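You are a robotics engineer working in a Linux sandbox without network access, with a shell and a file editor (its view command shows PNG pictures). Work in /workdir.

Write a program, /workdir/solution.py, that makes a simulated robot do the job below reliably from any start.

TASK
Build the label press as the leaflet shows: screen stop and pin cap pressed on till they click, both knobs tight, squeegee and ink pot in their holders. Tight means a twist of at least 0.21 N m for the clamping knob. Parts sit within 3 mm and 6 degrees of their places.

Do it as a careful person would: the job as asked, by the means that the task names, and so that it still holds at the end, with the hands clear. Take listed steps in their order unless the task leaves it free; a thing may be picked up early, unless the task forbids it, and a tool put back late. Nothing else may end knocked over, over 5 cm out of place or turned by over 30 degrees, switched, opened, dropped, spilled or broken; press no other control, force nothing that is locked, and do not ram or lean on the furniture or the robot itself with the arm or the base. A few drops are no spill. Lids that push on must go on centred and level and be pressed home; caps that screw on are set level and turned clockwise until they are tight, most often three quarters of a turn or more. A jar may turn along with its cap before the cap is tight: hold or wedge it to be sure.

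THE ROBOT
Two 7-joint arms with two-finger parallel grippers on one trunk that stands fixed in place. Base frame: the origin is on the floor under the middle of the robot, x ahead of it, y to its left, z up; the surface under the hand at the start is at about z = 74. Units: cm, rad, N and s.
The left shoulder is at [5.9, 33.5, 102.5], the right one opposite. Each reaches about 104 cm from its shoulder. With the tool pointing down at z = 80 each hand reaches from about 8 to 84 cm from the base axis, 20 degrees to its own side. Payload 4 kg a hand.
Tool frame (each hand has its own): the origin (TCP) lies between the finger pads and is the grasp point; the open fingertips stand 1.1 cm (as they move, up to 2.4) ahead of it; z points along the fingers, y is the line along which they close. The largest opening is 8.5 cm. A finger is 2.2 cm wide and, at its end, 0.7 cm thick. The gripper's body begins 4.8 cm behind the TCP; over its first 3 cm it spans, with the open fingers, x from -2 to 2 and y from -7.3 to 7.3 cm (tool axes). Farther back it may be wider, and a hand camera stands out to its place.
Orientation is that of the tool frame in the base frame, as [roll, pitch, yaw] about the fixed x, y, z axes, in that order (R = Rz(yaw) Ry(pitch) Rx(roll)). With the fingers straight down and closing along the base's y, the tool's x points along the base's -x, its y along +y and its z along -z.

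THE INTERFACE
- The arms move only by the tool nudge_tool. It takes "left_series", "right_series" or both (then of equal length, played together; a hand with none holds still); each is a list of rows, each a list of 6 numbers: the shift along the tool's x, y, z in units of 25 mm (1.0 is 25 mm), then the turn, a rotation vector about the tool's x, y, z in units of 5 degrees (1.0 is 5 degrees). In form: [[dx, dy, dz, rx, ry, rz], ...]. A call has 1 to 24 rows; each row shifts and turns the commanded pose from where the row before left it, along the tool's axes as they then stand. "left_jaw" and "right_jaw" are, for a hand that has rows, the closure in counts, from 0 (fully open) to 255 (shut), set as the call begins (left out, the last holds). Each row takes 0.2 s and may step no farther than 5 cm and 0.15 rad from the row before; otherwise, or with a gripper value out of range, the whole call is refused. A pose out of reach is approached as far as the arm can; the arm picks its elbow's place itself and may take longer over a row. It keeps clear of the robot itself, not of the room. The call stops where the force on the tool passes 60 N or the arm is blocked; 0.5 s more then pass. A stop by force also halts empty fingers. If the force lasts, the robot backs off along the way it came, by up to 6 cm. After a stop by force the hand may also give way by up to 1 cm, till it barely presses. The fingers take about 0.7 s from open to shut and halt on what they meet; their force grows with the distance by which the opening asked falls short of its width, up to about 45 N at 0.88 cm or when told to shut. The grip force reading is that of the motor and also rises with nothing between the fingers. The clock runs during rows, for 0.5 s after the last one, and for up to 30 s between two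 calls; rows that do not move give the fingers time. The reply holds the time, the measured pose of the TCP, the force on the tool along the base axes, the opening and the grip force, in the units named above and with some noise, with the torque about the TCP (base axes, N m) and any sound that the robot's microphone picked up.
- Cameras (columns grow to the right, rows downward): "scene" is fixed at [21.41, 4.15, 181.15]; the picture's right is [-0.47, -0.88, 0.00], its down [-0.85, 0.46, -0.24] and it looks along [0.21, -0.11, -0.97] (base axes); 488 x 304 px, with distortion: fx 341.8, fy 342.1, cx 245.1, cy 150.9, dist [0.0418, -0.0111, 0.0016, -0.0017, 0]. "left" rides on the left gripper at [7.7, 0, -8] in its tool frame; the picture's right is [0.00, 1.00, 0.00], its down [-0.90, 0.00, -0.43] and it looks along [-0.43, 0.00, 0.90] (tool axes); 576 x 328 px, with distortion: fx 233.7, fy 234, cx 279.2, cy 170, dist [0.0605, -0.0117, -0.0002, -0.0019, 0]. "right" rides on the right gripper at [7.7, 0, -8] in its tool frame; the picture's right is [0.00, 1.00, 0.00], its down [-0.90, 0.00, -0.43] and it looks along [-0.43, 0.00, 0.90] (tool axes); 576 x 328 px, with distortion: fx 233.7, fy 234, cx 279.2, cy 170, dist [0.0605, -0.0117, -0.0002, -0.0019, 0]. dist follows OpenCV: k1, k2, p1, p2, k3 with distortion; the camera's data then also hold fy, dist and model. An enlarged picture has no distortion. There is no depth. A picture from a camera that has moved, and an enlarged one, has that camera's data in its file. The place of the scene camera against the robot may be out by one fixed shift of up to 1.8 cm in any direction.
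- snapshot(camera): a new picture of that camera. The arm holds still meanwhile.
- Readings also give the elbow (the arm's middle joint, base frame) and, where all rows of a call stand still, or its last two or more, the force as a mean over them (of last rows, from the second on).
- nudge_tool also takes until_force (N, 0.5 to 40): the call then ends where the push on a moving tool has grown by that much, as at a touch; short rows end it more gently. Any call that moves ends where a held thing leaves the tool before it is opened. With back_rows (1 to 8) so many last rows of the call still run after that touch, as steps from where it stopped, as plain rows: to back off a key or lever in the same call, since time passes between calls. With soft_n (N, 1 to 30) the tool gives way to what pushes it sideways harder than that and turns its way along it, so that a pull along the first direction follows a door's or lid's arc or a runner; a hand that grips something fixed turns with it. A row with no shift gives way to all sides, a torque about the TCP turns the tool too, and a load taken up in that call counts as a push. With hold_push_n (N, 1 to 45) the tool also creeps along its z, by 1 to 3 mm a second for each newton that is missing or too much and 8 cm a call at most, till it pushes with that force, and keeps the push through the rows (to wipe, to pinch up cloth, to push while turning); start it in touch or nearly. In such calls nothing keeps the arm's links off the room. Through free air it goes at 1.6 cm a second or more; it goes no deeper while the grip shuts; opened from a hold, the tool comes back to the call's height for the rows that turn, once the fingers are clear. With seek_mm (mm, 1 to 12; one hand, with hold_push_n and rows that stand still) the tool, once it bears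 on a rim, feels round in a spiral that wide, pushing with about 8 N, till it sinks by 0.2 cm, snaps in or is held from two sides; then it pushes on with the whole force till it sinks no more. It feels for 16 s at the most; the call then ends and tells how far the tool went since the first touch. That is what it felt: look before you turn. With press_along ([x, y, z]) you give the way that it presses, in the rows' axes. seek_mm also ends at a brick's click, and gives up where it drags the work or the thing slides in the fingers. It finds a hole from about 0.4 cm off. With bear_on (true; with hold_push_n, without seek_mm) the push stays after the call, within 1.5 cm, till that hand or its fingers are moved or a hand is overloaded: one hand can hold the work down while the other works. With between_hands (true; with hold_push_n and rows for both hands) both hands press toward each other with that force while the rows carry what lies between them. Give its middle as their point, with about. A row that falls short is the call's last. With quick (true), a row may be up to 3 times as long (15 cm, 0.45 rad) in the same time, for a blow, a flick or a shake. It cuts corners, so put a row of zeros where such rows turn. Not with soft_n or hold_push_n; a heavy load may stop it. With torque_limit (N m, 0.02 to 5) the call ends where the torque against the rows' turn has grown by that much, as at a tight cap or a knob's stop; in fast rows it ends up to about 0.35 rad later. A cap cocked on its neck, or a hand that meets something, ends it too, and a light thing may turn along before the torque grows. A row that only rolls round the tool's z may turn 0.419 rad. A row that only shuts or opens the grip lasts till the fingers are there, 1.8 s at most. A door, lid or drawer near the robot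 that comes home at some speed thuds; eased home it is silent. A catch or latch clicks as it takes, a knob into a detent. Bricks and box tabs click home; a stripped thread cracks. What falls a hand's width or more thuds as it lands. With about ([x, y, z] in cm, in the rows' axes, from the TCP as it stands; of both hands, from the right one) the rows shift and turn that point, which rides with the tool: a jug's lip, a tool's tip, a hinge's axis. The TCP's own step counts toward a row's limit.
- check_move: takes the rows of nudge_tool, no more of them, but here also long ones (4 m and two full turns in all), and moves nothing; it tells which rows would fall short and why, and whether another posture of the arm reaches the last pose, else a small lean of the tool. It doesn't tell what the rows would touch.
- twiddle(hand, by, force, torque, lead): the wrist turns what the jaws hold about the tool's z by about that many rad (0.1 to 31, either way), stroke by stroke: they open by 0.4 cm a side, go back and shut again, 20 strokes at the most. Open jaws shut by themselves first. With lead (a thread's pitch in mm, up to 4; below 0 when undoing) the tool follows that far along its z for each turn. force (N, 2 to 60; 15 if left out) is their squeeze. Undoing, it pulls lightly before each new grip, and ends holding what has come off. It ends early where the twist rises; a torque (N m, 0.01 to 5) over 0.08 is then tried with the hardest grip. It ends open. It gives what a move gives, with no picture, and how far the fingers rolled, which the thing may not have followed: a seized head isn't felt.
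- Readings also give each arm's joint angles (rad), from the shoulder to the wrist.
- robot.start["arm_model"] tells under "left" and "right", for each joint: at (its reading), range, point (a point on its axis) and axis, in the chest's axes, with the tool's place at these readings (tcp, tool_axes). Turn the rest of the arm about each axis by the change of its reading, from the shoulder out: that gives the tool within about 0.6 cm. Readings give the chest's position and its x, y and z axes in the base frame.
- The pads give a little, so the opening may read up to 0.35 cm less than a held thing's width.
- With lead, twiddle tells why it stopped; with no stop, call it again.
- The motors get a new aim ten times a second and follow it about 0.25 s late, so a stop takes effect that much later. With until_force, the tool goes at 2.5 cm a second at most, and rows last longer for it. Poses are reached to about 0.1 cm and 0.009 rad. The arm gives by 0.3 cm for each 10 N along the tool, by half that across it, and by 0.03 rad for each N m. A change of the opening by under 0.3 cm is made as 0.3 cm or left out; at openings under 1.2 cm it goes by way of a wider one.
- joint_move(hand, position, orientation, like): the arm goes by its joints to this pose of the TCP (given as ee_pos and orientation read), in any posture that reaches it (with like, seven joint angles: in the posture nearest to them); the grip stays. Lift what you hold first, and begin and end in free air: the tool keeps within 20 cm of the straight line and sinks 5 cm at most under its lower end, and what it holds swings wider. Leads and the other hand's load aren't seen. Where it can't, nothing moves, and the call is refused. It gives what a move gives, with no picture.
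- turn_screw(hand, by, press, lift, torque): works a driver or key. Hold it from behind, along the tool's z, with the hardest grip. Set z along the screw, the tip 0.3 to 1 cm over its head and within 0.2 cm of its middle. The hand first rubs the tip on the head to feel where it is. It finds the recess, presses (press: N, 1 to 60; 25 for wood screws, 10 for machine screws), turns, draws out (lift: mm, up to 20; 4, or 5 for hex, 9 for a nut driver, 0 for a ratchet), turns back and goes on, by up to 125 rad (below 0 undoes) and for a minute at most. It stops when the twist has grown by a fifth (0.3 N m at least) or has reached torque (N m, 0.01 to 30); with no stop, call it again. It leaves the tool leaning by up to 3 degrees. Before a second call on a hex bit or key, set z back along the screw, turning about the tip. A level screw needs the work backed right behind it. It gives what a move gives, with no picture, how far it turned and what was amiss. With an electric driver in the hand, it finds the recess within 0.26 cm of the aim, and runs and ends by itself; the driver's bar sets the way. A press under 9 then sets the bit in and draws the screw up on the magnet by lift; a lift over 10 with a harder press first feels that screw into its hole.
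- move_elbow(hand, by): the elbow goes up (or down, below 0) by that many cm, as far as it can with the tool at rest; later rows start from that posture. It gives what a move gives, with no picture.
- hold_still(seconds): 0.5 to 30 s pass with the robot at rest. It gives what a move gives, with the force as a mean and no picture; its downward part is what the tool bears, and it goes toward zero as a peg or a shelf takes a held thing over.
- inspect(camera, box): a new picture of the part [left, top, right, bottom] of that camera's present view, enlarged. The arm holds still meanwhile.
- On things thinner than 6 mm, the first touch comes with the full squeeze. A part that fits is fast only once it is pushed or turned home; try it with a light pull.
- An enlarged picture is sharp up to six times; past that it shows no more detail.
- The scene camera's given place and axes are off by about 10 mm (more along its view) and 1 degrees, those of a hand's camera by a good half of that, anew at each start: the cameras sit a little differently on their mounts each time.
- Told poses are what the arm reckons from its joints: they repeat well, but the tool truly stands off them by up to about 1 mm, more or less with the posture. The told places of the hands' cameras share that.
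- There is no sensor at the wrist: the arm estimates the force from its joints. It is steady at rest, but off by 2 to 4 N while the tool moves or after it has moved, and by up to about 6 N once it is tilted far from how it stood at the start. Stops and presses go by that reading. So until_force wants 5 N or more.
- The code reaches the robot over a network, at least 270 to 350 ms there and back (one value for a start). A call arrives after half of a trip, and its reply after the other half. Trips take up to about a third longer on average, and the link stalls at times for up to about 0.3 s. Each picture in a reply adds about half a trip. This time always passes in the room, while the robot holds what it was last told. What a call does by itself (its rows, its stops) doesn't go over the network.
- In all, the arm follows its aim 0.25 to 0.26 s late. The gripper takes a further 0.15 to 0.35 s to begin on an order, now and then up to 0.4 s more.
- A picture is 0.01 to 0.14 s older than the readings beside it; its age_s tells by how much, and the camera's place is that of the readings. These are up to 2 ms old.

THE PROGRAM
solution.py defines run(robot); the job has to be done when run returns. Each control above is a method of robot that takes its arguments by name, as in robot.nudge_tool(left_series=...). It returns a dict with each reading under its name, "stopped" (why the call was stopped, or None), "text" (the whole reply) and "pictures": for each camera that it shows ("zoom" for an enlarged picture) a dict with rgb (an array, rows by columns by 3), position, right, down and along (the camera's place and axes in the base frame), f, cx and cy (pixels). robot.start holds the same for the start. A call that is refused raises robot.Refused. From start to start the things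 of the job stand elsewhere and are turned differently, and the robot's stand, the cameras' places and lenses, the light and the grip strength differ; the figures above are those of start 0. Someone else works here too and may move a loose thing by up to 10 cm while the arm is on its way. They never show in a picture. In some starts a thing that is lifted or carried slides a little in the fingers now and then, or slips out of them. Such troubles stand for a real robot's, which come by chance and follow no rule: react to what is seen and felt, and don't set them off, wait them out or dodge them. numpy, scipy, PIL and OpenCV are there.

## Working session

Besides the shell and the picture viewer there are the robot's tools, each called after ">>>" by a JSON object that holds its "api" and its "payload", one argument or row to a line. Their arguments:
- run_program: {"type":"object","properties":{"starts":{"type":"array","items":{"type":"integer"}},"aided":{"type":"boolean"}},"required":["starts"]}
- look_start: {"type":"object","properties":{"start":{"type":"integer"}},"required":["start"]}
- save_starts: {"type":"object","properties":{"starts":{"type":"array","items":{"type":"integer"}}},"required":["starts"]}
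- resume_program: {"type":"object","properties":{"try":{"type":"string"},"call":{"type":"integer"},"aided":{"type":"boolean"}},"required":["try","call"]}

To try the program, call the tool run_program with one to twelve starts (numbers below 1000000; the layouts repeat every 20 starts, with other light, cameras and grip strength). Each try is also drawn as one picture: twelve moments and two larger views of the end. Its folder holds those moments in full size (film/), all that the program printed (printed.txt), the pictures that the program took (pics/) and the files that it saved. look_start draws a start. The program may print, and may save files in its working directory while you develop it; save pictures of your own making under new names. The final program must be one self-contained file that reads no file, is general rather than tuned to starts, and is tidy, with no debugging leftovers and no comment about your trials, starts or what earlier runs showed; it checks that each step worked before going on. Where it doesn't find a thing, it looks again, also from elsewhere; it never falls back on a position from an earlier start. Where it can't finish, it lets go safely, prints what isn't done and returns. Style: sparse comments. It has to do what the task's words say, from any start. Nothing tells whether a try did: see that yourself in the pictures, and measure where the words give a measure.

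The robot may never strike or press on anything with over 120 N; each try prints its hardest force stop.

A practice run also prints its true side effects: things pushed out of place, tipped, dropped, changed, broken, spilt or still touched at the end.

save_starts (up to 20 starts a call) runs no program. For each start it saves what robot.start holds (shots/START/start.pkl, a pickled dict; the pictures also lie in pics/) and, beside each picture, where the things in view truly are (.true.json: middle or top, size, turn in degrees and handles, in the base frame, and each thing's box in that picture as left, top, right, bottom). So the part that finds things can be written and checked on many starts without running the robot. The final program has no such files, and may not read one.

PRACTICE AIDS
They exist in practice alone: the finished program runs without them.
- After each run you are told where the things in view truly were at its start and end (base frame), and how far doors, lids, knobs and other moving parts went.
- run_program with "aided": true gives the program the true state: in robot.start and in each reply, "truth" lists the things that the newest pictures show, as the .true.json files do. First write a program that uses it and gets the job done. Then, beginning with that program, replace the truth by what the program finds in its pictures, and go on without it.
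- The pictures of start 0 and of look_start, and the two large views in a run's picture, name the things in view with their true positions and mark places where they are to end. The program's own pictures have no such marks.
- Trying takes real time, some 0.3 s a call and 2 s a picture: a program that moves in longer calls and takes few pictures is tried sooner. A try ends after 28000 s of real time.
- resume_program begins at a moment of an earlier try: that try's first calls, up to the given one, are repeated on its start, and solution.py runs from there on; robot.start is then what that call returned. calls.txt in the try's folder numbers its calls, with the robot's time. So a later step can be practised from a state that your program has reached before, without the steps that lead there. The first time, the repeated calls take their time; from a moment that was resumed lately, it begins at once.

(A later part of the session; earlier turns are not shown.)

>>> {"api": "run_program", "payload": {
  "starts": [21],
  "aided": true
}}

```text
start 21: the program ran to its end; ended at 105 s after 73 calls; force stops 0; side effects: none; picture: runs/006_start21/film.png
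truly, at the start (base frame, cm): press base middle [37.4, -19.7, 77.3], turned -90.0 degrees; platen post middle [37.9, 20.5, 76.0], turned -9.0 degrees; label platen middle [25.5, 2.2, 75.0], turned 143.0 degrees; hinge block middle [41.8, 13.7, 77.7], turned 127.0 degrees; hinge block middle [60.4, -18.7, 77.7], turned -155.0 degrees; press head middle [51.3, -41.2, 75.7], turned -82.0 degrees; hinge pin middle [51.4, 13.4, 76.4], turned 0.0 degrees; printing screen middle [34.3, -47.3, 74.7], turned -91.0 degrees; clamp bar middle [28.4, 20.2, 74.5], turned 17.0 degrees; squeegee middle [48.0, 27.2, 74.9], turned -77.0 degrees; white ink pot middle [31.7, 37.6, 76.0], turned -36.0 degrees; pin cap middle [33.7, -38.2, 75.0], turned 99.0 degrees; screen stop middle [64.7, 20.6, 74.9], turned -86.0 degrees; clamping knob middle [20.1, -12.7, 75.1], turned -20.0 degrees; clamping knob middle [20.9, -35.3, 75.1], turned 16.0 degrees; leaflet middle [74.4, -9.4, 87.3], turned -86.0 degrees
truly, at the end (base frame, cm): press base middle [37.4, -19.7, 77.3], turned -90.0 degrees; platen post middle [37.9, 20.5, 76.0], turned -9.0 degrees; label platen middle [25.5, 2.2, 75.0], turned 143.0 degrees; hinge block middle [41.8, 13.7, 77.7], turned 127.0 degrees; hinge block middle [60.4, -18.7, 77.7], turned -155.0 degrees; press head middle [51.3, -41.2, 75.7], turned -82.0 degrees; hinge pin middle [51.4, 13.4, 76.4], turned 0.0 degrees; printing screen middle [34.3, -47.3, 74.7], turned -91.0 degrees; clamp bar middle [28.4, 20.2, 74.5], turned 17.0 degrees; squeegee middle [48.0, 27.2, 74.9], turned -77.0 degrees; white ink pot middle [31.7, 37.6, 76.0], turned -36.0 degrees; pin cap middle [33.7, -38.2, 75.0], turned 99.0 degrees; screen stop middle [64.7, 20.6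, 74.9], turned -86.0 degrees; clamping knob middle [20.1, -12.7, 75.1], turned -20.0 degrees; clamping knob middle [20.9, -35.3, 75.1], turned 16.0 degrees; leaflet middle [74.4, -9.4, 87.3], turned -86.0 degrees
, 81, 295, 136]
   # 12 17.3 nudge l6 [26.41, 18.11, 105.42] F[0.0, 0.1, 0.9] w8.52  
   # 13 snapshot left 
   # 14 inspect left [217, 96, 313, 151]
   # 15 inspect left [295, 153, 446, 238]
   # 16 inspect left [199, 140, 335, 218]
   # 17 inspect left [116, 132, 212, 187]
   # 19 23.9 nudge l15 [32.24, -11.2, 95.5] F[-0.2, -0.7, 1.8] w8.52  
   # 20 inspect left [122, 55, 442, 237]
   # 22 26.9 nudge l7 [40.63, -10.27, 95.38] F[-0.5, 0.5, 1.1] w8.52  
   # 23 inspect left [125, 59, 434, 236]
   # 25 33.4 nudge l24 [30.78, -16.14, 95.32] F[0.3, -0.9, 0.8] w8.52  
   # 26 35.8 nudge l8 [27.53, -18.11, 95.4] F[0.8, 0.2, 1.5] w8.52  
   # 27 inspect left [120, 53, 446, 238]
   # 29 38.7 nudge l7 [38.3, -14.52, 97.19] F[0.4, -0.7, 1.7] w8.52  
   # 30 inspect left [103, 67, 469, 276]
   # 32 42.6 nudge l11 [33.39, -13.38, 96.48] F[0.8, -0.7, 0.2] w8.52  
   # 33 inspect left [95, 74, 458, 281]
   # 35 46.5 nudge l12 [32.3, -18.19, 97.07] F[-1.0, -0.2, 0.9] w8.52  
   # 36 inspect left [88, 63, 454, 272]
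   # 38 52.0 nudge l15 [38.28, 52.0, 108.07] F[-1.9, 0.1, 1.1] w8.52  
   # 40 55.4 nudge r8 [50.58, -20.17, 105.42] F[-1.3, 0.1, 0.4] w8.52  
   # 41 snapshot right 
   # 42 inspect right [205, 93, 333, 166]
   # 44 59.9 nudge r8 [50.4, -54.66, 105.38] F[-1.3, -0.5, -1.0] w8.52  
   # 45 snapshot right 
   # 46 inspect right [129, 145, 270, 225]
   # 48 63.9 nudge r6 [26.61, -58.08, 105.3] F[-1.6, -0.4, -0.7] w8.52  
   # 49 snapshot right 
   # 50 inspect right [82, 69, 351, 222]
   # 52 68.2 nudge r8 [26.31, -19.89, 105.5] F[-0.8, 1.0, -0.6] w8.52  
   # 53 snapshot right 
   # 54 inspect right [336, 120, 432, 175]
   # 55 inspect right [189, 198, 285, 252]
   # 56 inspect right [319, 194, 415, 249]
   # 58 75.4 nudge r20 [28.24, -23.86, 95.27] F[-1.5, -0.7, -0.1] w8.52  
   # 59 inspect right [127, 62, 433, 236]
   # 61 82.5 nudge r24 [28.33, -18.35, 95.29] F[-0.6, -1.7, -0.5] w8.52  
   # 62 86.1 nudge r14 [28.27, -15.2, 95.32] F[-1.1, -0.8, -0.2] w8.52  
   # 63 inspect right [122, 60, 431, 236]
   # 65 92.6 nudge r24 [33.19, -25.69, 95.37] F[-1.5, 0.7, -1.2] w8.52  
   # 66 95.0 nudge r8 [34.7, -29.23, 95.33] F[0.1, 0.8, -1.8] w8.52  
   # 67 inspect right [124, 57, 438, 237]
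   # 69 98.0 nudge r7 [32.5, -17.91, 97.07] F[-1.4, -0.9, -0.5] w8.52  
   # 70 inspect right [107, 67, 467, 272]
skip
   # 72 104.1 nudge r23 [35.19, -24.4, 97.07] F[-2.3, 1.2, 0.5] w8.52  
   # 73 inspect right [93, 66, 452, 270]
# real 116 s, of them waiting 115 s; robot 104 s
```

```bash
cd /workdir; cut -c1-250 runs/006*/printed.txt | grep -v inspect
```

```text
   # 2 5.8 nudge r24 [39.12, -48.78, 107.6] F[-1.5, 0.5, -0.6] w8.52  
   # 3 7.0 nudge r2 [37.9, -52.03, 108.02] F[-2.1, -0.5, -0.4] w8.52  
   # 5 12.5 nudge l22 [50.55, 15.02, 105.51] F[0.4, 0.2, 1.7] w8.52  
   # 6 snapshot left 
   # 12 17.3 nudge l6 [26.41, 18.11, 105.42] F[0.0, 0.1, 0.9] w8.52  
   # 13 snapshot left 
   # 19 23.9 nudge l15 [32.24, -11.2, 95.5] F[-0.2, -0.7, 1.8] w8.52  
   # 22 26.9 nudge l7 [40.63, -10.27, 95.38] F[-0.5, 0.5, 1.1] w8.52  
   # 25 33.4 nudge l24 [30.78, -16.14, 95.32] F[0.3, -0.9, 0.8] w8.52  
   # 26 35.8 nudge l8 [27.53, -18.11, 95.4] F[0.8, 0.2, 1.5] w8.52  
   # 29 38.7 nudge l7 [38.3, -14.52, 97.19] F[0.4, -0.7, 1.7] w8.52  
   # 32 42.6 nudge l11 [33.39, -13.38, 96.48] F[0.8, -0.7, 0.2] w8.52  
   # 35 46.5 nudge l12 [32.3, -18.19, 97.07] F[-1.0, -0.2, 0.9] w8.52  
   # 38 52.0 nudge l15 [38.28, 52.0, 108.07] F[-1.9, 0.1, 1.1] w8.52  
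   # 40 55.4 nudge r8 [50.58, -20.17, 105.42] F[-1.3, 0.1, 0.4] w8.52  
   # 41 snapshot right 
   # 44 59.9 nudge r8 [50.4, -54.66, 105.38] F[-1.3, -0.5, -1.0] w8.52  
   # 45 snapshot right 
   # 48 63.9 nudge r6 [26.61, -58.08, 105.3] F[-1.6, -0.4, -0.7] w8.52  
   # 49 snapshot right 
   # 52 68.2 nudge r8 [26.31, -19.89, 105.5] F[-0.8, 1.0, -0.6] w8.52  
   # 53 snapshot right 
   # 58 75.4 nudge r20 [28.24, -23.86, 95.27] F[-1.5, -0.7, -0.1] w8.52  
   # 61 82.5 nudge r24 [28.33, -18.35, 95.29] F[-0.6, -1.7, -0.5] w8.52  
   # 62 86.1 nudge r14 [28.27, -15.2, 95.32] F[-1.1, -0.8, -0.2] w8.52  
   # 65 92.6 nudge r24 [33.19, -25.69, 95.37] F[-1.5, 0.7, -1.2] w8.52  
   # 66 95.0 nudge r8 [34.7, -29.23, 95.33] F[0.1, 0.8, -1.8] w8.52  
   # 69 98.0 nudge r7 [32.5, -17.91, 97.07] F[-1.4, -0.9, -0.5] w8.52  
skip
   # 72 104.1 nudge r23 [35.19, -24.4, 97.07] F[-2.3, 1.2, 0.5] w8.52  
# real 116 s, of them waiting 115 s; robot 104 s
```

```bash
cd /workdir && ls -la . src dev runs view | head -120 && cat src/a_geom.py
```

```text
.:
total 76
drwxr-xr-x  9 agent agent  4096 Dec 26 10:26 .
drwxr-xr-x 22 root  root   4096 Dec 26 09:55 ..
drwxr-xr-x  2 agent agent  4096 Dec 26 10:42 dev
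-rw-r--r--  1 agent agent   830 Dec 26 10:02 mont.py
drwxr-xr-x  2 agent agent  4096 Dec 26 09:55 pics
drwxr-xr-x  7 agent agent  4096 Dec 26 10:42 runs
drwxr-xr-x 22 agent agent  4096 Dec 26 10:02 shots
-rw-r--r--  1 agent agent 36758 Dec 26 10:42 solution.py
drwxr-xr-x  2 agent agent  4096 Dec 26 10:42 src
drwxr-xr-x  3 agent agent  4096 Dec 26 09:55 start0
drwxr-xr-x  2 agent agent  4096 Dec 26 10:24 view

dev:
total 56
drwxr-xr-x 2 agent agent 4096 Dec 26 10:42 .
drwxr-xr-x 9 agent agent 4096 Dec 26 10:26 ..
-rw-r--r-- 1 agent agent 1538 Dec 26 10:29 base.pkl
-rw-r--r-- 1 agent agent  474 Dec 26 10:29 fix0.pkl
-rw-r--r-- 1 agent agent 1029 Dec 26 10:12 goto0.py
-rw-r--r-- 1 agent agent 1882 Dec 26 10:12 kin0.py
-rw-r--r-- 1 agent agent 3096 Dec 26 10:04 lib0.py
-rw-r--r-- 1 agent agent 2071 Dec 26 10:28 m_base.py
-rw-r--r-- 1 agent agent 5483 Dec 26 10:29 m_parts.py
-rw-r--r-- 1 agent agent  814 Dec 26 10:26 ortho.py
-rw-r--r-- 1 agent agent 2030 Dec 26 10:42 rec.py
-rw-r--r-- 1 agent agent 2733 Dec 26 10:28 tools.py
-rw-r--r-- 1 agent agent 2051 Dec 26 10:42 x_survey.py

runs:
total 28
drwxr-xr-x 7 agent agent 4096 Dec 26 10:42 .
drwxr-xr-x 9 agent agent 4096 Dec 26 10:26 ..
drwxr-xr-x 4 agent agent 4096 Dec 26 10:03 002_start0
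drwxr-xr-x 4 agent agent 4096 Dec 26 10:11 003_start0
drwxr-xr-x 4 agent agent 4096 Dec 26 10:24 004_start0
drwxr-xr-x 4 agent agent 4096 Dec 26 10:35 005_start0
drwxr-xr-x 4 agent agent 4096 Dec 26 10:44 006_start21

src:
total 48
drwxr-xr-x 2 agent agent  4096 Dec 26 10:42 .
drwxr-xr-x 9 agent agent  4096 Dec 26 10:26 ..
-rw-r--r-- 1 agent agent  5975 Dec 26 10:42 a_geom.py
-rw-r--r-- 1 agent agent  5395 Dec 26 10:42 b_models.py
-rw-r--r-- 1 agent agent  7209 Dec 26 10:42 c_fit.py
-rw-r--r-- 1 agent agent 14098 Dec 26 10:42 d_hand.py

view:
total 10232
drwxr-xr-x 2 agent agent    4096 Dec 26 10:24 .
drwxr-xr-x 9 agent agent    4096 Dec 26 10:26 ..
-rw-r--r-- 1 agent agent 2271789 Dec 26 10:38 a.png
-rw-r--r-- 1 agent agent 3109346 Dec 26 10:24 b.png
-rw-r--r-- 1 agent agent 5080301 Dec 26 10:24 c.png
"""Builds the label press with two arms and their hand cameras. Units: cm, rad, N."""
import functools
import itertools
import math

import cv2
import numpy as np
from scipy.spatial import ConvexHull
from scipy.spatial.transform import Rotation

X, Y, Z = np.eye(3)
DOWN = np.diag([-1.0, 1.0, -1.0])
TABLE = 74.0
rad = math.radians


# ---------------------------------------------------------------- geometry

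def rot(v):
    return cv2.Rodrigues(np.array(v, float))[0]


def rotvec(R):
    return Rotation.from_matrix(R).as_rotvec()


def unit(v):
    v = np.asarray(v, float)
    return v / np.maximum(np.linalg.norm(v, axis=-1, keepdims=True), 1e-12)


def norm(v):
    return float(np.linalg.norm(v))


def wrap(a):
    return (a + math.pi) % (2 * math.pi) - math.pi


def frame(p=(0, 0, 0), R=None):
    T = np.eye(4)
    T[:3, 3] = p
    if R is not None:
        T[:3, :3] = R
    return T


def spin(v):
    return frame(R=rot(v))


def inv(T):
    return frame(-T[:3, :3].T @ T[:3, 3], T[:3, :3].T)


def apply(T, P):
    return np.asarray(P, float) @ T[:3, :3].T + T[:3, 3]


def shifted(T, d):
    return frame(T[:3, 3] + d, T[:3, :3])


def nudged(T, d):
    """T shifted by d[:3] and turned by d[3:] about its own origin, in the outer axes."""
    return frame(T[:3, 3] + d[:3], rot(d[3:]) @ T[:3, :3])


def gap(A, B):
    """The six numbers that nudge A onto B."""
    return np.r_[B[:3, 3] - A[:3, 3], rotvec(B[:3, :3] @ A[:3, :3].T)]


def heading(T):
    return math.atan2(T[1, 0], T[0, 0])


def circle(r, n=32, at=(0, 0), phase=0.0):
    a = phase + np.arange(n) * 2 * math.pi / n
    return np.c_[np.cos(a), np.sin(a)] * r + at


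def oblong(w, d, r=0.0, at=(0, 0)):
    pts = []
    for k, (sx, sy) in enumerate(((1, 1), (-1, 1), (-1, -1), (1, -1))):
        for a in np.linspace(0, math.pi / 2, 6 if r else 1) + k * math.pi / 2:
            pts.append((sx * (w / 2 - r) + r * math.cos(a), sy * (d / 2 - r) + r * math.sin(a)))
    return np.array(pts) + at


def hull_planes(P):
    eq = ConvexHull(P).equations
    return eq[np.unique(eq.round(4), axis=0, return_index=True)[1]]


class Shape:
    """Convex solids, and points along the edges that a camera can see on them."""

    def __init__(self, pitch=0.25):
        self.pitch, self.solids, self.rows, self.skin = pitch, [], [], []

    def edge(self, a, b, n1, n2, sharp, weight):
        n = max(1, round(norm(b - a) / self.pitch))
        w = weight * min(1.0, norm(b - a) / self.pitch + 0.2)
        for s in (np.arange(n) + 0.5) / n:
            self.rows.append(np.r_[a + s * (b - a), unit(b - a), n1, n2, sharp, w])

    def prism(self, outline, z0, z1, T=np.eye(4), top=1.0, foot=1.0, side=1.0, solid=True, paint=None, taper=None):
        """The weights say how far each kind of edge is trusted; taper is the outline at the top."""
        upper = outline if taper is None else taper
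        lo = apply(T, np.c_[outline, np.full(len(outline), z0)])
        hi = apply(T, np.c_[upper, np.full(len(outline), z1)])
        up = T[:3, 2]
        normals = unit(np.cross(np.roll(lo, -1, 0) - lo, hi - lo))
        for i, n in enumerate(normals):
            j = (i + 1) % len(lo)
            if top:
                self.edge(hi[i], hi[j], n, up, top > 0, abs(top))
            if foot:
                self.edge(lo[i], lo[j], n, -up, foot > 0, abs(foot))
            if side:
                self.edge(lo[i], hi[i], n, normals[i - 1], side > 0 and n @ normals[i - 1] < 0.85, abs(side))
        if solid:
            P = np.r_[lo, hi]
            self.solids.append((hull_planes(P), P, paint))
        return self

    def rim(self, outline, z, T=np.eye(4), face=1, weight=1.0):
        P = apply(T, np.c_[outline, np.full(len(outline), z)])
        for a, b in zip(P, np.roll(P, -1, 0)):
            self.edge(a, b, face * T[:3, 2], face * T[:3, 2], True, weight)
        return self

    def done(self):
        rows = np.array(self.rows).reshape(-1, 14)
        self.P, self.tangent, self.n1, self.n2 = (rows[:, k:k + 3] for k in (0, 3, 6, 9))
        self.sharp, self.weight = rows[:, 12] > 0, rows[:, 13]
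        self.corners = np.vstack([s[1] for s in self.solids])
        self.low, self.high = self.corners.min(0), self.corners.max(0)
        self.mid = (self.low + self.high) / 2
        self.radius = float(np.linalg.norm(self.corners - self.mid, axis=1).max())
        return self

    def distance(self, P, limit):
        """How near the points P come to the shape, up to limit; below 0 if they are in it."""
        P = P[((P > self.low - limit) & (P < self.high + limit)).all(1)]
        for planes, corners, _ in self.solids if len(P) else ():
            Q = P[((P > corners.min(0) - max(limit, 0)) & (P < corners.max(0) + max(limit, 0))).all(1)]
            if len(Q):
                limit = min(limit, (Q @ planes[:, :3].T + planes[:, 3]).max(1).min())
        return limit

    def facing(self, eye):
        d = unit(eye - self.P)
        a, b = (d * self.n1).sum(1), (d * self.n2).sum(1)
        return np.flatnonzero(np.where(self.sharp, np.maximum(a, b) > 0.08, (a > 0) != (b > 0)))

    def hides(self, P, eye, margin=-0.04):
        """Which of the points P this shape hides from the eye."""
        hidden = np.zeros(len(P), bool)
        ray = eye - P
        length2 = (ray * ray).sum(1)
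        for planes, corners, _ in self.solids:
            mid = corners.mean(0)
            t = np.clip(((mid - P) * ray).sum(1) / length2, 0, 1)
            reach = np.linalg.norm(corners - mid, axis=1).max() + max(margin, 0)
            near = np.flatnonzero(~hidden & (np.linalg.norm(P + t[:, None] * ray - mid, axis=1) < reach))
            if len(near):
                a = P[near] @ planes[:, :3].T + planes[:, 3] - margin
                b = ray[near] @ planes[:, :3].T
                t = -a / np.where(np.abs(b) < 1e-9, 1e-9, b)
                hidden[near] = np.where(b < 0, t, 0).max(1, initial=0) < np.where(b < 0, 1, t).min(1, initial=1)
        return hidden
```

```bash
cd /workdir && cat src/b_models.py src/c_fit.py
```

```text
# ---------------------------------------------------------------- the parts
# Each part's frame has the axes that the base has once the part is fitted: x to the right, y to the back.

ALONG_X = frame(R=np.c_[Y, Z, X])
PLATE = 0.8
HINGE_Y, HINGE_Z = 10.5, 6.6


def base_shape():
    s = Shape(0.3).prism(oblong(22.96, 26.56, 1.2), 0, 0.75, foot=0, side=0, paint="teal")
    sockets = [(oblong(3.82, 3.82, 0.45, (0, -3.2)), oblong(3.08, 3.08, 0, (0, -3.2)), 2.55),
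               (oblong(2.46, 6.68, 0.35, (-9.3, -5)), oblong(1.88, 6.12, 0, (-9.3, -5)), 3.75),
               (circle(1.01, 24, (0, -10.7)), circle(0.62, 24, (0, -10.7)), 2.36),
               (circle(2.28, 32, (8.9, -5)), circle(1.99, 32, (8.9, -5)), 1.94)]
    sockets += [(oblong(2.25, 3.84, 0.35, (x, HINGE_Y)), oblong(1.68, 3.28, 0, (x, HINGE_Y)), 2.55) for x in (-5.35, 5.35)]
    for outer, inner, z in sockets:
        s.prism(outer, 0.75, z - 0.12, foot=0.3, top=0, side=0.5, paint="teal")
        s.rim(outer, z - 0.04, weight=0.5).rim(inner, z - 0.12)
    s.prism(oblong(5.96, 7.38, 0, (0, 8.59)), 0.75, 5.26, foot=0.3, paint="teal")
    s.prism(oblong(5.96, 0.38, 0, (0, 12.09)), 5.26, 6.62, foot=0.3, paint="teal")
    return s.prism(oblong(5.96, 0.28, 0, (0, 5.04)), 5.26, 5.6, foot=0, top=0.5, paint="teal").done()


def stop_shape():
    s = Shape(0.12).prism(circle(0.6, 24), 0.06, 1.6, top=0, foot=-1, paint="metal")
    s.prism(circle(0.95, 24), 1.6, 4.72, paint="metal")
    return s.prism(circle(0.95, 24), 4.72, 5.27, foot=0, top=-1, paint="black").done()


def post_shape():
    return Shape(0.15).prism(oblong(2.96, 2.96), 0, 3.98, foot=0.5, paint="metal").done()


def platen_shape():
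    s = Shape(0.2).prism(oblong(5.6, 10.0, 0.8), 1.03, 1.98, paint="white")
    return s.prism(oblong(3.8, 3.8, 0.4), 0, 1.03, top=0, foot=0.5, side=0.5, paint="white").done()


def block_shape():
    arch = circle(1.59, 32, (0, 5.8))[:17]
    s = Shape(0.15).prism(np.r_[[[-1.59, 0], [1.59, 0]], arch], -0.79, 0.79, ALONG_X, paint="orange")
    for face in (1, -1):
        s.rim(circle(0.46, 20, (0, 5.8)), face * 0.79, ALONG_X, face)
    return s.done()


def head_shape():
    s = Shape(0.2).prism(oblong(8.94, 5.18, 0, (0, -2.59)), 0, 0.8, foot=0.3, paint="metal")
    s.prism(circle(1.3, 32, (0, 1.3)), -4.47, 4.47, ALONG_X, paint="metal")
    for side in (1, -1):
        s.rim(circle(0.4, 24, (0, 1.3)), side * 4.47, ALONG_X, side)
        s.prism(circle(0.26, 12, (3 * side, -3.5)), 0.8, 3.33, foot=0, top=-1, paint="metal")
    return s.done()


def pin_shape():
    s = Shape(0.15).prism(circle(0.35, 24), 0, 13.62, ALONG_X, foot=0, top=-1, paint="metal")
    return s.prism(circle(1.11, 24), -1.9, 0, ALONG_X, paint="red").done()


def cap_shape():
    s = Shape(0.12).prism(circle(1.15, 6), 0.04, 2.16, ALONG_X, paint="red")
    s.rim(circle(0.42, 6), 0.12, ALONG_X, -1)
    return s.rim(circle(1.16, 6), 1.25, ALONG_X, weight=0.0).done()


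def screen_shape():
    s = Shape(0.3).prism(oblong(11.96, 16.54, 1.62, (0, -1.7)), 0, 1.4, foot=0.3, solid=False)
    s.rim(oblong(8.8, 13.4, 0, (0, -1.7)), 1.4)
    for w, d, at in ((1.56, 13.4, (5.2, -1.7)), (1.56, 13.4, (-5.2, -1.7)), (10.8, 1.56, (0, 5.8)), (10.8, 1.56, (0, -9.2))):
        s.prism(oblong(w, d, 0, at), 0, 1.38, top=0, foot=0, side=0, paint="metal")
    s.prism(oblong(8.8, 13.4, 0, (0, -1.7)), 0.02, 0.08, top=0, foot=0, side=0, paint="pink")
    s.prism(oblong(9, 3.43, 0, (0, 8.285)), 0, 0.4, foot=0, side=0, paint="metal")
    for x in (3, -3):
        s.rim(circle(0.375, 20, (x, 8.6)), 0.4, weight=2)
    return s.done()


def bar_shape():
    s = Shape(0.15).prism(oblong(9, 2.2), 0, 1.1, foot=0.7, paint="blue")
    for x in (3, -3):
        s.rim(circle(0.37, 20, (x, 0)), 1.1).rim(circle(0.37, 20, (x, 0)), 0, face=-1)
    return s.done()


def knob_shape():
    lobes = circle(1, 40) * (1.39 + 0.108 * np.cos(np.arange(40) * math.pi / 4))[:, None]
    s = Shape(0.15).prism(lobes, 1.07, 2.15, top=-1, paint="black")
    s.prism(lobes, 2.15, 2.3, taper=0.87 * lobes, foot=0, top=0.5, side=0, paint="black")
    return s.prism(circle(0.68, 20), 0, 1.07, top=0, paint="brass").done()


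def pot_shape():
    s = Shape(0.2).prism(circle(1.9), 0, 2.67, top=0, foot=0.5, paint="white")
    return s.prism(circle(1.99), 2.67, 3.96, foot=0.2, paint="white").done()


def squeegee_shape():
    s = Shape(0.15).prism(oblong(5.98, 4.6, 0.3, (0, 4.1)), -0.75, 0.75, ALONG_X, top=-0.5, foot=-0.5, side=-0.5, paint="wood")
    s.prism(oblong(5.4, 4.0, 0, (0, 4.1)), -0.9, 0.9, ALONG_X, top=0, foot=0, side=0, paint="wood")
    return s.prism(oblong(0.6, 6.0), 0, 1.8, paint="green").done()


def stand_shape():
    s = Shape(0.15).prism(oblong(3.2, 5.6, 0.8), 0, 0.4, foot=0.3, paint="white")
    s.prism(circle(1.04, 24), 0.4, 1.9, top=0, foot=0.3, paint="white")
    return s.rim(circle(1.04, 24), 2.02).rim(circle(0.64, 24), 1.9).done()


def cradle_shape():
    s = Shape(0.2).prism(oblong(11.0, 3.4, 0.8), 0, 0.4, foot=0.3, paint="white")
    for x in (-3.6, 3.6):
        s.prism(oblong(0.8, 1.6, 0, (x, 0)), 0.4, 2.7, top=0, foot=0, side=0.3, paint="white")
    return s.done()


def leaflet_shape():
    board = frame(R=rot(-X * rad(28)))
    s = Shape(0.8).prism(oblong(42, 0.3, 0, (0, 0.15)), 0, 29.7, board, paint="white")
    return s.prism(np.array([[1.5, 0], [19.3, 0], [12, 20]]), -16, 16, ALONG_X, top=0, foot=0, side=0).done()


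# ---------------------------------------------------------------- fitting shapes to pictures

class View:
    """One picture as a pinhole image. fix is the camera's true place against its told one."""

    def __init__(self, pic, fix=None, screens=()):
        self.K = np.array([[pic["f"], 0, pic["cx"]], [0, pic.get("fy", pic["f"]), pic["cy"]], [0, 0, 1.0]])
        self.rgb = np.ascontiguousarray(pic["rgb"])
        self.h, self.w = self.rgb.shape[:2]
        self.valid = np.ones((self.h, self.w), bool)
        if pic.get("dist") is not None:
            u, v = cv2.initUndistortRectifyMap(self.K, np.array(pic["dist"], float), None, self.K, (self.w, self.h), cv2.CV_32F)
            self.rgb = cv2.remap(self.rgb, u, v, cv2.INTER_CUBIC, borderMode=cv2.BORDER_REPLICATE)
            self.valid = (u > 2) & (u < self.w - 3) & (v > 2) & (v < self.h - 3)
        axes = np.c_[pic["right"], pic["down"], pic["along"]]
        self.told = frame(pic["position"], Rotation.from_matrix(axes).as_matrix())
        self.fix = np.eye(4) if fix is None else fix
        self.screens = list(screens)
        self.f = pic["f"]
        light = np.log(cv2.GaussianBlur(self.rgb.astype(np.float32), (0, 0), 0.7) + 30)
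        grey = light.mean(2, keepdims=True)
        self.image = np.ascontiguousarray(0.58 * grey + 1.5 * (light - grey))

    @property
    def T(self):
        return self.told @ self.fix

    @property
    def eye(self):
        return self.T[:3, 3]

    def pixels(self, P):
        C = apply(inv(self.T), P)
        return (C / np.maximum(C[..., 2:], 1e-3)) @ self.K[:2].T

    def cells(self, uv):
        return (np.clip(uv[..., 1] + 0.5, 0, self.h - 1).astype(int), np.clip(uv[..., 0] + 0.5, 0, self.w - 1).astype(int))

    def inside(self, uv):
        return ((uv > 3) & (uv < (self.w - 4, self.h - 4))).all(-1) & self.valid[self.cells(uv)]

    def on_level(self, uv, z):
        uv = np.asarray(uv, float)
        d = np.concatenate([uv, np.ones(uv.shape[:-1] + (1,))], -1) @ np.linalg.inv(self.K).T @ self.T[:3, :3].T
        return self.eye + d * ((z - self.eye[2]) / np.minimum(d[..., 2], -1e-3))[..., None]

    def open_to(self, P, others=()):
        free = self.inside(self.pixels(P))
        for shape, T in [*self.screens, *others]:
            k = np.flatnonzero(free)
            free[k] = ~shape.hides(apply(inv(T), P[k]), apply(inv(T), self.eye), 0.05)
        return free

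    def visible(self, shape, T, others=(), most=700):
        eye = apply(inv(T), self.eye)
        k = shape.facing(eye)
        k = k[self.open_to(apply(T, shape.P[k]), others)]
        k = k[~shape.hides(shape.P[k], eye)]
        return k[np.linspace(0, len(k) - 1, most).astype(int)] if len(k) > most else k

    def lines(self, shape, T, k):
        """Where the edge points k fall in the picture, and the normals of their edges there."""
        P = apply(T, shape.P[k])
        uv = self.pixels(P)
        along = unit(self.pixels(P + 0.01 * shape.tangent[k] @ T[:3, :3].T) - uv)
        return P, uv, np.c_[-along[:, 1], along[:, 0]]

    def steps(self, uv, normal, reach):
        """The strength of the picture's edges along each normal, from -reach to reach pixels."""
        s = np.arange(-reach - 1, reach + 2, dtype=np.float32)
        total = 0
        for side in (-2.0, 0.0, 2.0):
            at = (uv + side * np.c_[normal[:, 1], -normal[:, 0]])[:, None] + s[:, None] * normal[:, None]
            total = total + cv2.remap(self.image, at.astype(np.float32), None, cv2.INTER_LINEAR,
                                      borderMode=cv2.BORDER_REPLICATE)
        return np.linalg.norm(total[:, 2:] - total[:, :-2], axis=2) / 6

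    def match(self, uv, normal, spread):
        """For each point the offset to the likeliest edge near it, and how clear that edge is."""
        reach = int(min(2.5 * spread.max() + 2, 45))
        g = self.steps(uv, normal, reach)
        a, b, c = g[:, :-2], g[:, 1:-1], g[:, 2:]
        s = np.arange(1 - reach, reach)
        clear = np.where((b > a) & (b >= c), b * b / (b * b + EDGE ** 2), 0)
        k = (clear * (b + 0.01) ** 0.3 * np.exp(-0.5 * (s / spread[:, None]) ** 2)).argmax(1)
        i = np.arange(len(k))
        a, b, c = a[i, k], b[i, k], c[i, k]
        return s[k] + 0.5 * (a - c) / np.minimum(a - 2 * b + c, -1e-9) * (clear[i, k] > 0), clear[i, k]

    def pull(self, shape, T, k, spread):
        """Residuals in cm, their weights, and how they change as the shape or the camera moves."""
        P, uv, normal = self.lines(shape, T, k)
        C = apply(inv(self.T), P)
        scale = self.f / C[:, 2]
        spread = np.maximum(spread * scale, 0.9)
        offset, clear = self.match(uv, normal, spread)
        g = np.c_[normal, -(normal * C[:, :2]).sum(1) / C[:, 2]]
        world = g @ self.T[:3, :3].T
        near = 1 / (1 + (offset / (0.7 * spread)) ** 2) ** 2
        return (offset / scale, shape.weight[k] * clear * near, np.c_[world, np.cross(P - T[:3, 3], world)],
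                -np.c_[g, np.cross(C, g)])


EDGE = 0.014
POINT_ERROR = 0.06
FLAT = np.array([2.0, 2.0, 0.02, 0.002, 0.002, 0.5])


class Fit:
    def __init__(self, T, support, count, sigma):
        self.T, self.support, self.count, self.sigma = T, support, count, sigma


def refine(shape, T0, views, prior=FLAT, spreads=(0.3, 0.2, 0.12, 0.07, 0.04, 0.03, 0.03), others=(), start=None,
           axes=np.eye(3)):
    """The pose near T0 at which the shape's edges lie on those of the pictures; prior is along axes."""
    T = T0 if start is None else start
    B = np.kron(np.eye(2), axes)
    stiff = B @ np.diag(1 / np.square(prior)) @ B.T
    seen = None
    for n, spread in enumerate(spreads):
        if n % 3 == 0:
            seen = [v.visible(shape, T, others) for v in views]
        H, b, got, total = stiff.copy(), stiff @ gap(T, T0), 0.0, 1e-6
        for v, k in zip(views, seen):
            if len(k) > 3:
                r, w, J, _ = v.pull(shape, T, k, spread)
                got, total = got + w.sum(), total + shape.weight[k].sum()
                w = w / max(POINT_ERROR, spread) ** 2
                H, b = H + J.T @ (J * w[:, None]), b + J.T @ (w * r)
        T = nudged(T, np.linalg.solve(H, b))
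    return Fit(T, got / total, total, np.sqrt(np.diag(np.linalg.inv(H))))


def calibrate(shape, T, views, spreads):
    """Moves the views' common fix and the shape together until all the views agree."""
    fix = views[0].fix
    stiff = np.diag(1 / np.square([9, 9, 0.5, 0.003, 0.003, 9, 0.6, 0.6, 0.6, 0.012, 0.012, 0.012]))
    for spread in spreads:
        level = frame([*T[:2, 3], TABLE], rot(Z * heading(T)))
        H, b, got, total = stiff.copy(), stiff @ np.r_[gap(T, level), -gap(np.eye(4), fix)], 0.0, 1e-6
        for v in views:
            k = v.visible(shape, T)
            if len(k) > 3:
                r, w, J, Jc = v.pull(shape, T, k, spread)
                got, total = got + w.sum(), total + shape.weight[k].sum()
                J, w = np.c_[J, Jc], w / max(POINT_ERROR, spread) ** 2
                H, b = H + J.T @ (J * w[:, None]), b + J.T @ (w * r)
        d = np.linalg.solve(H, b)
        T = nudged(T, d[:6])
        fix[:] = fix @ frame(d[6:9], rot(d[9:]))
    return T, got / total
```

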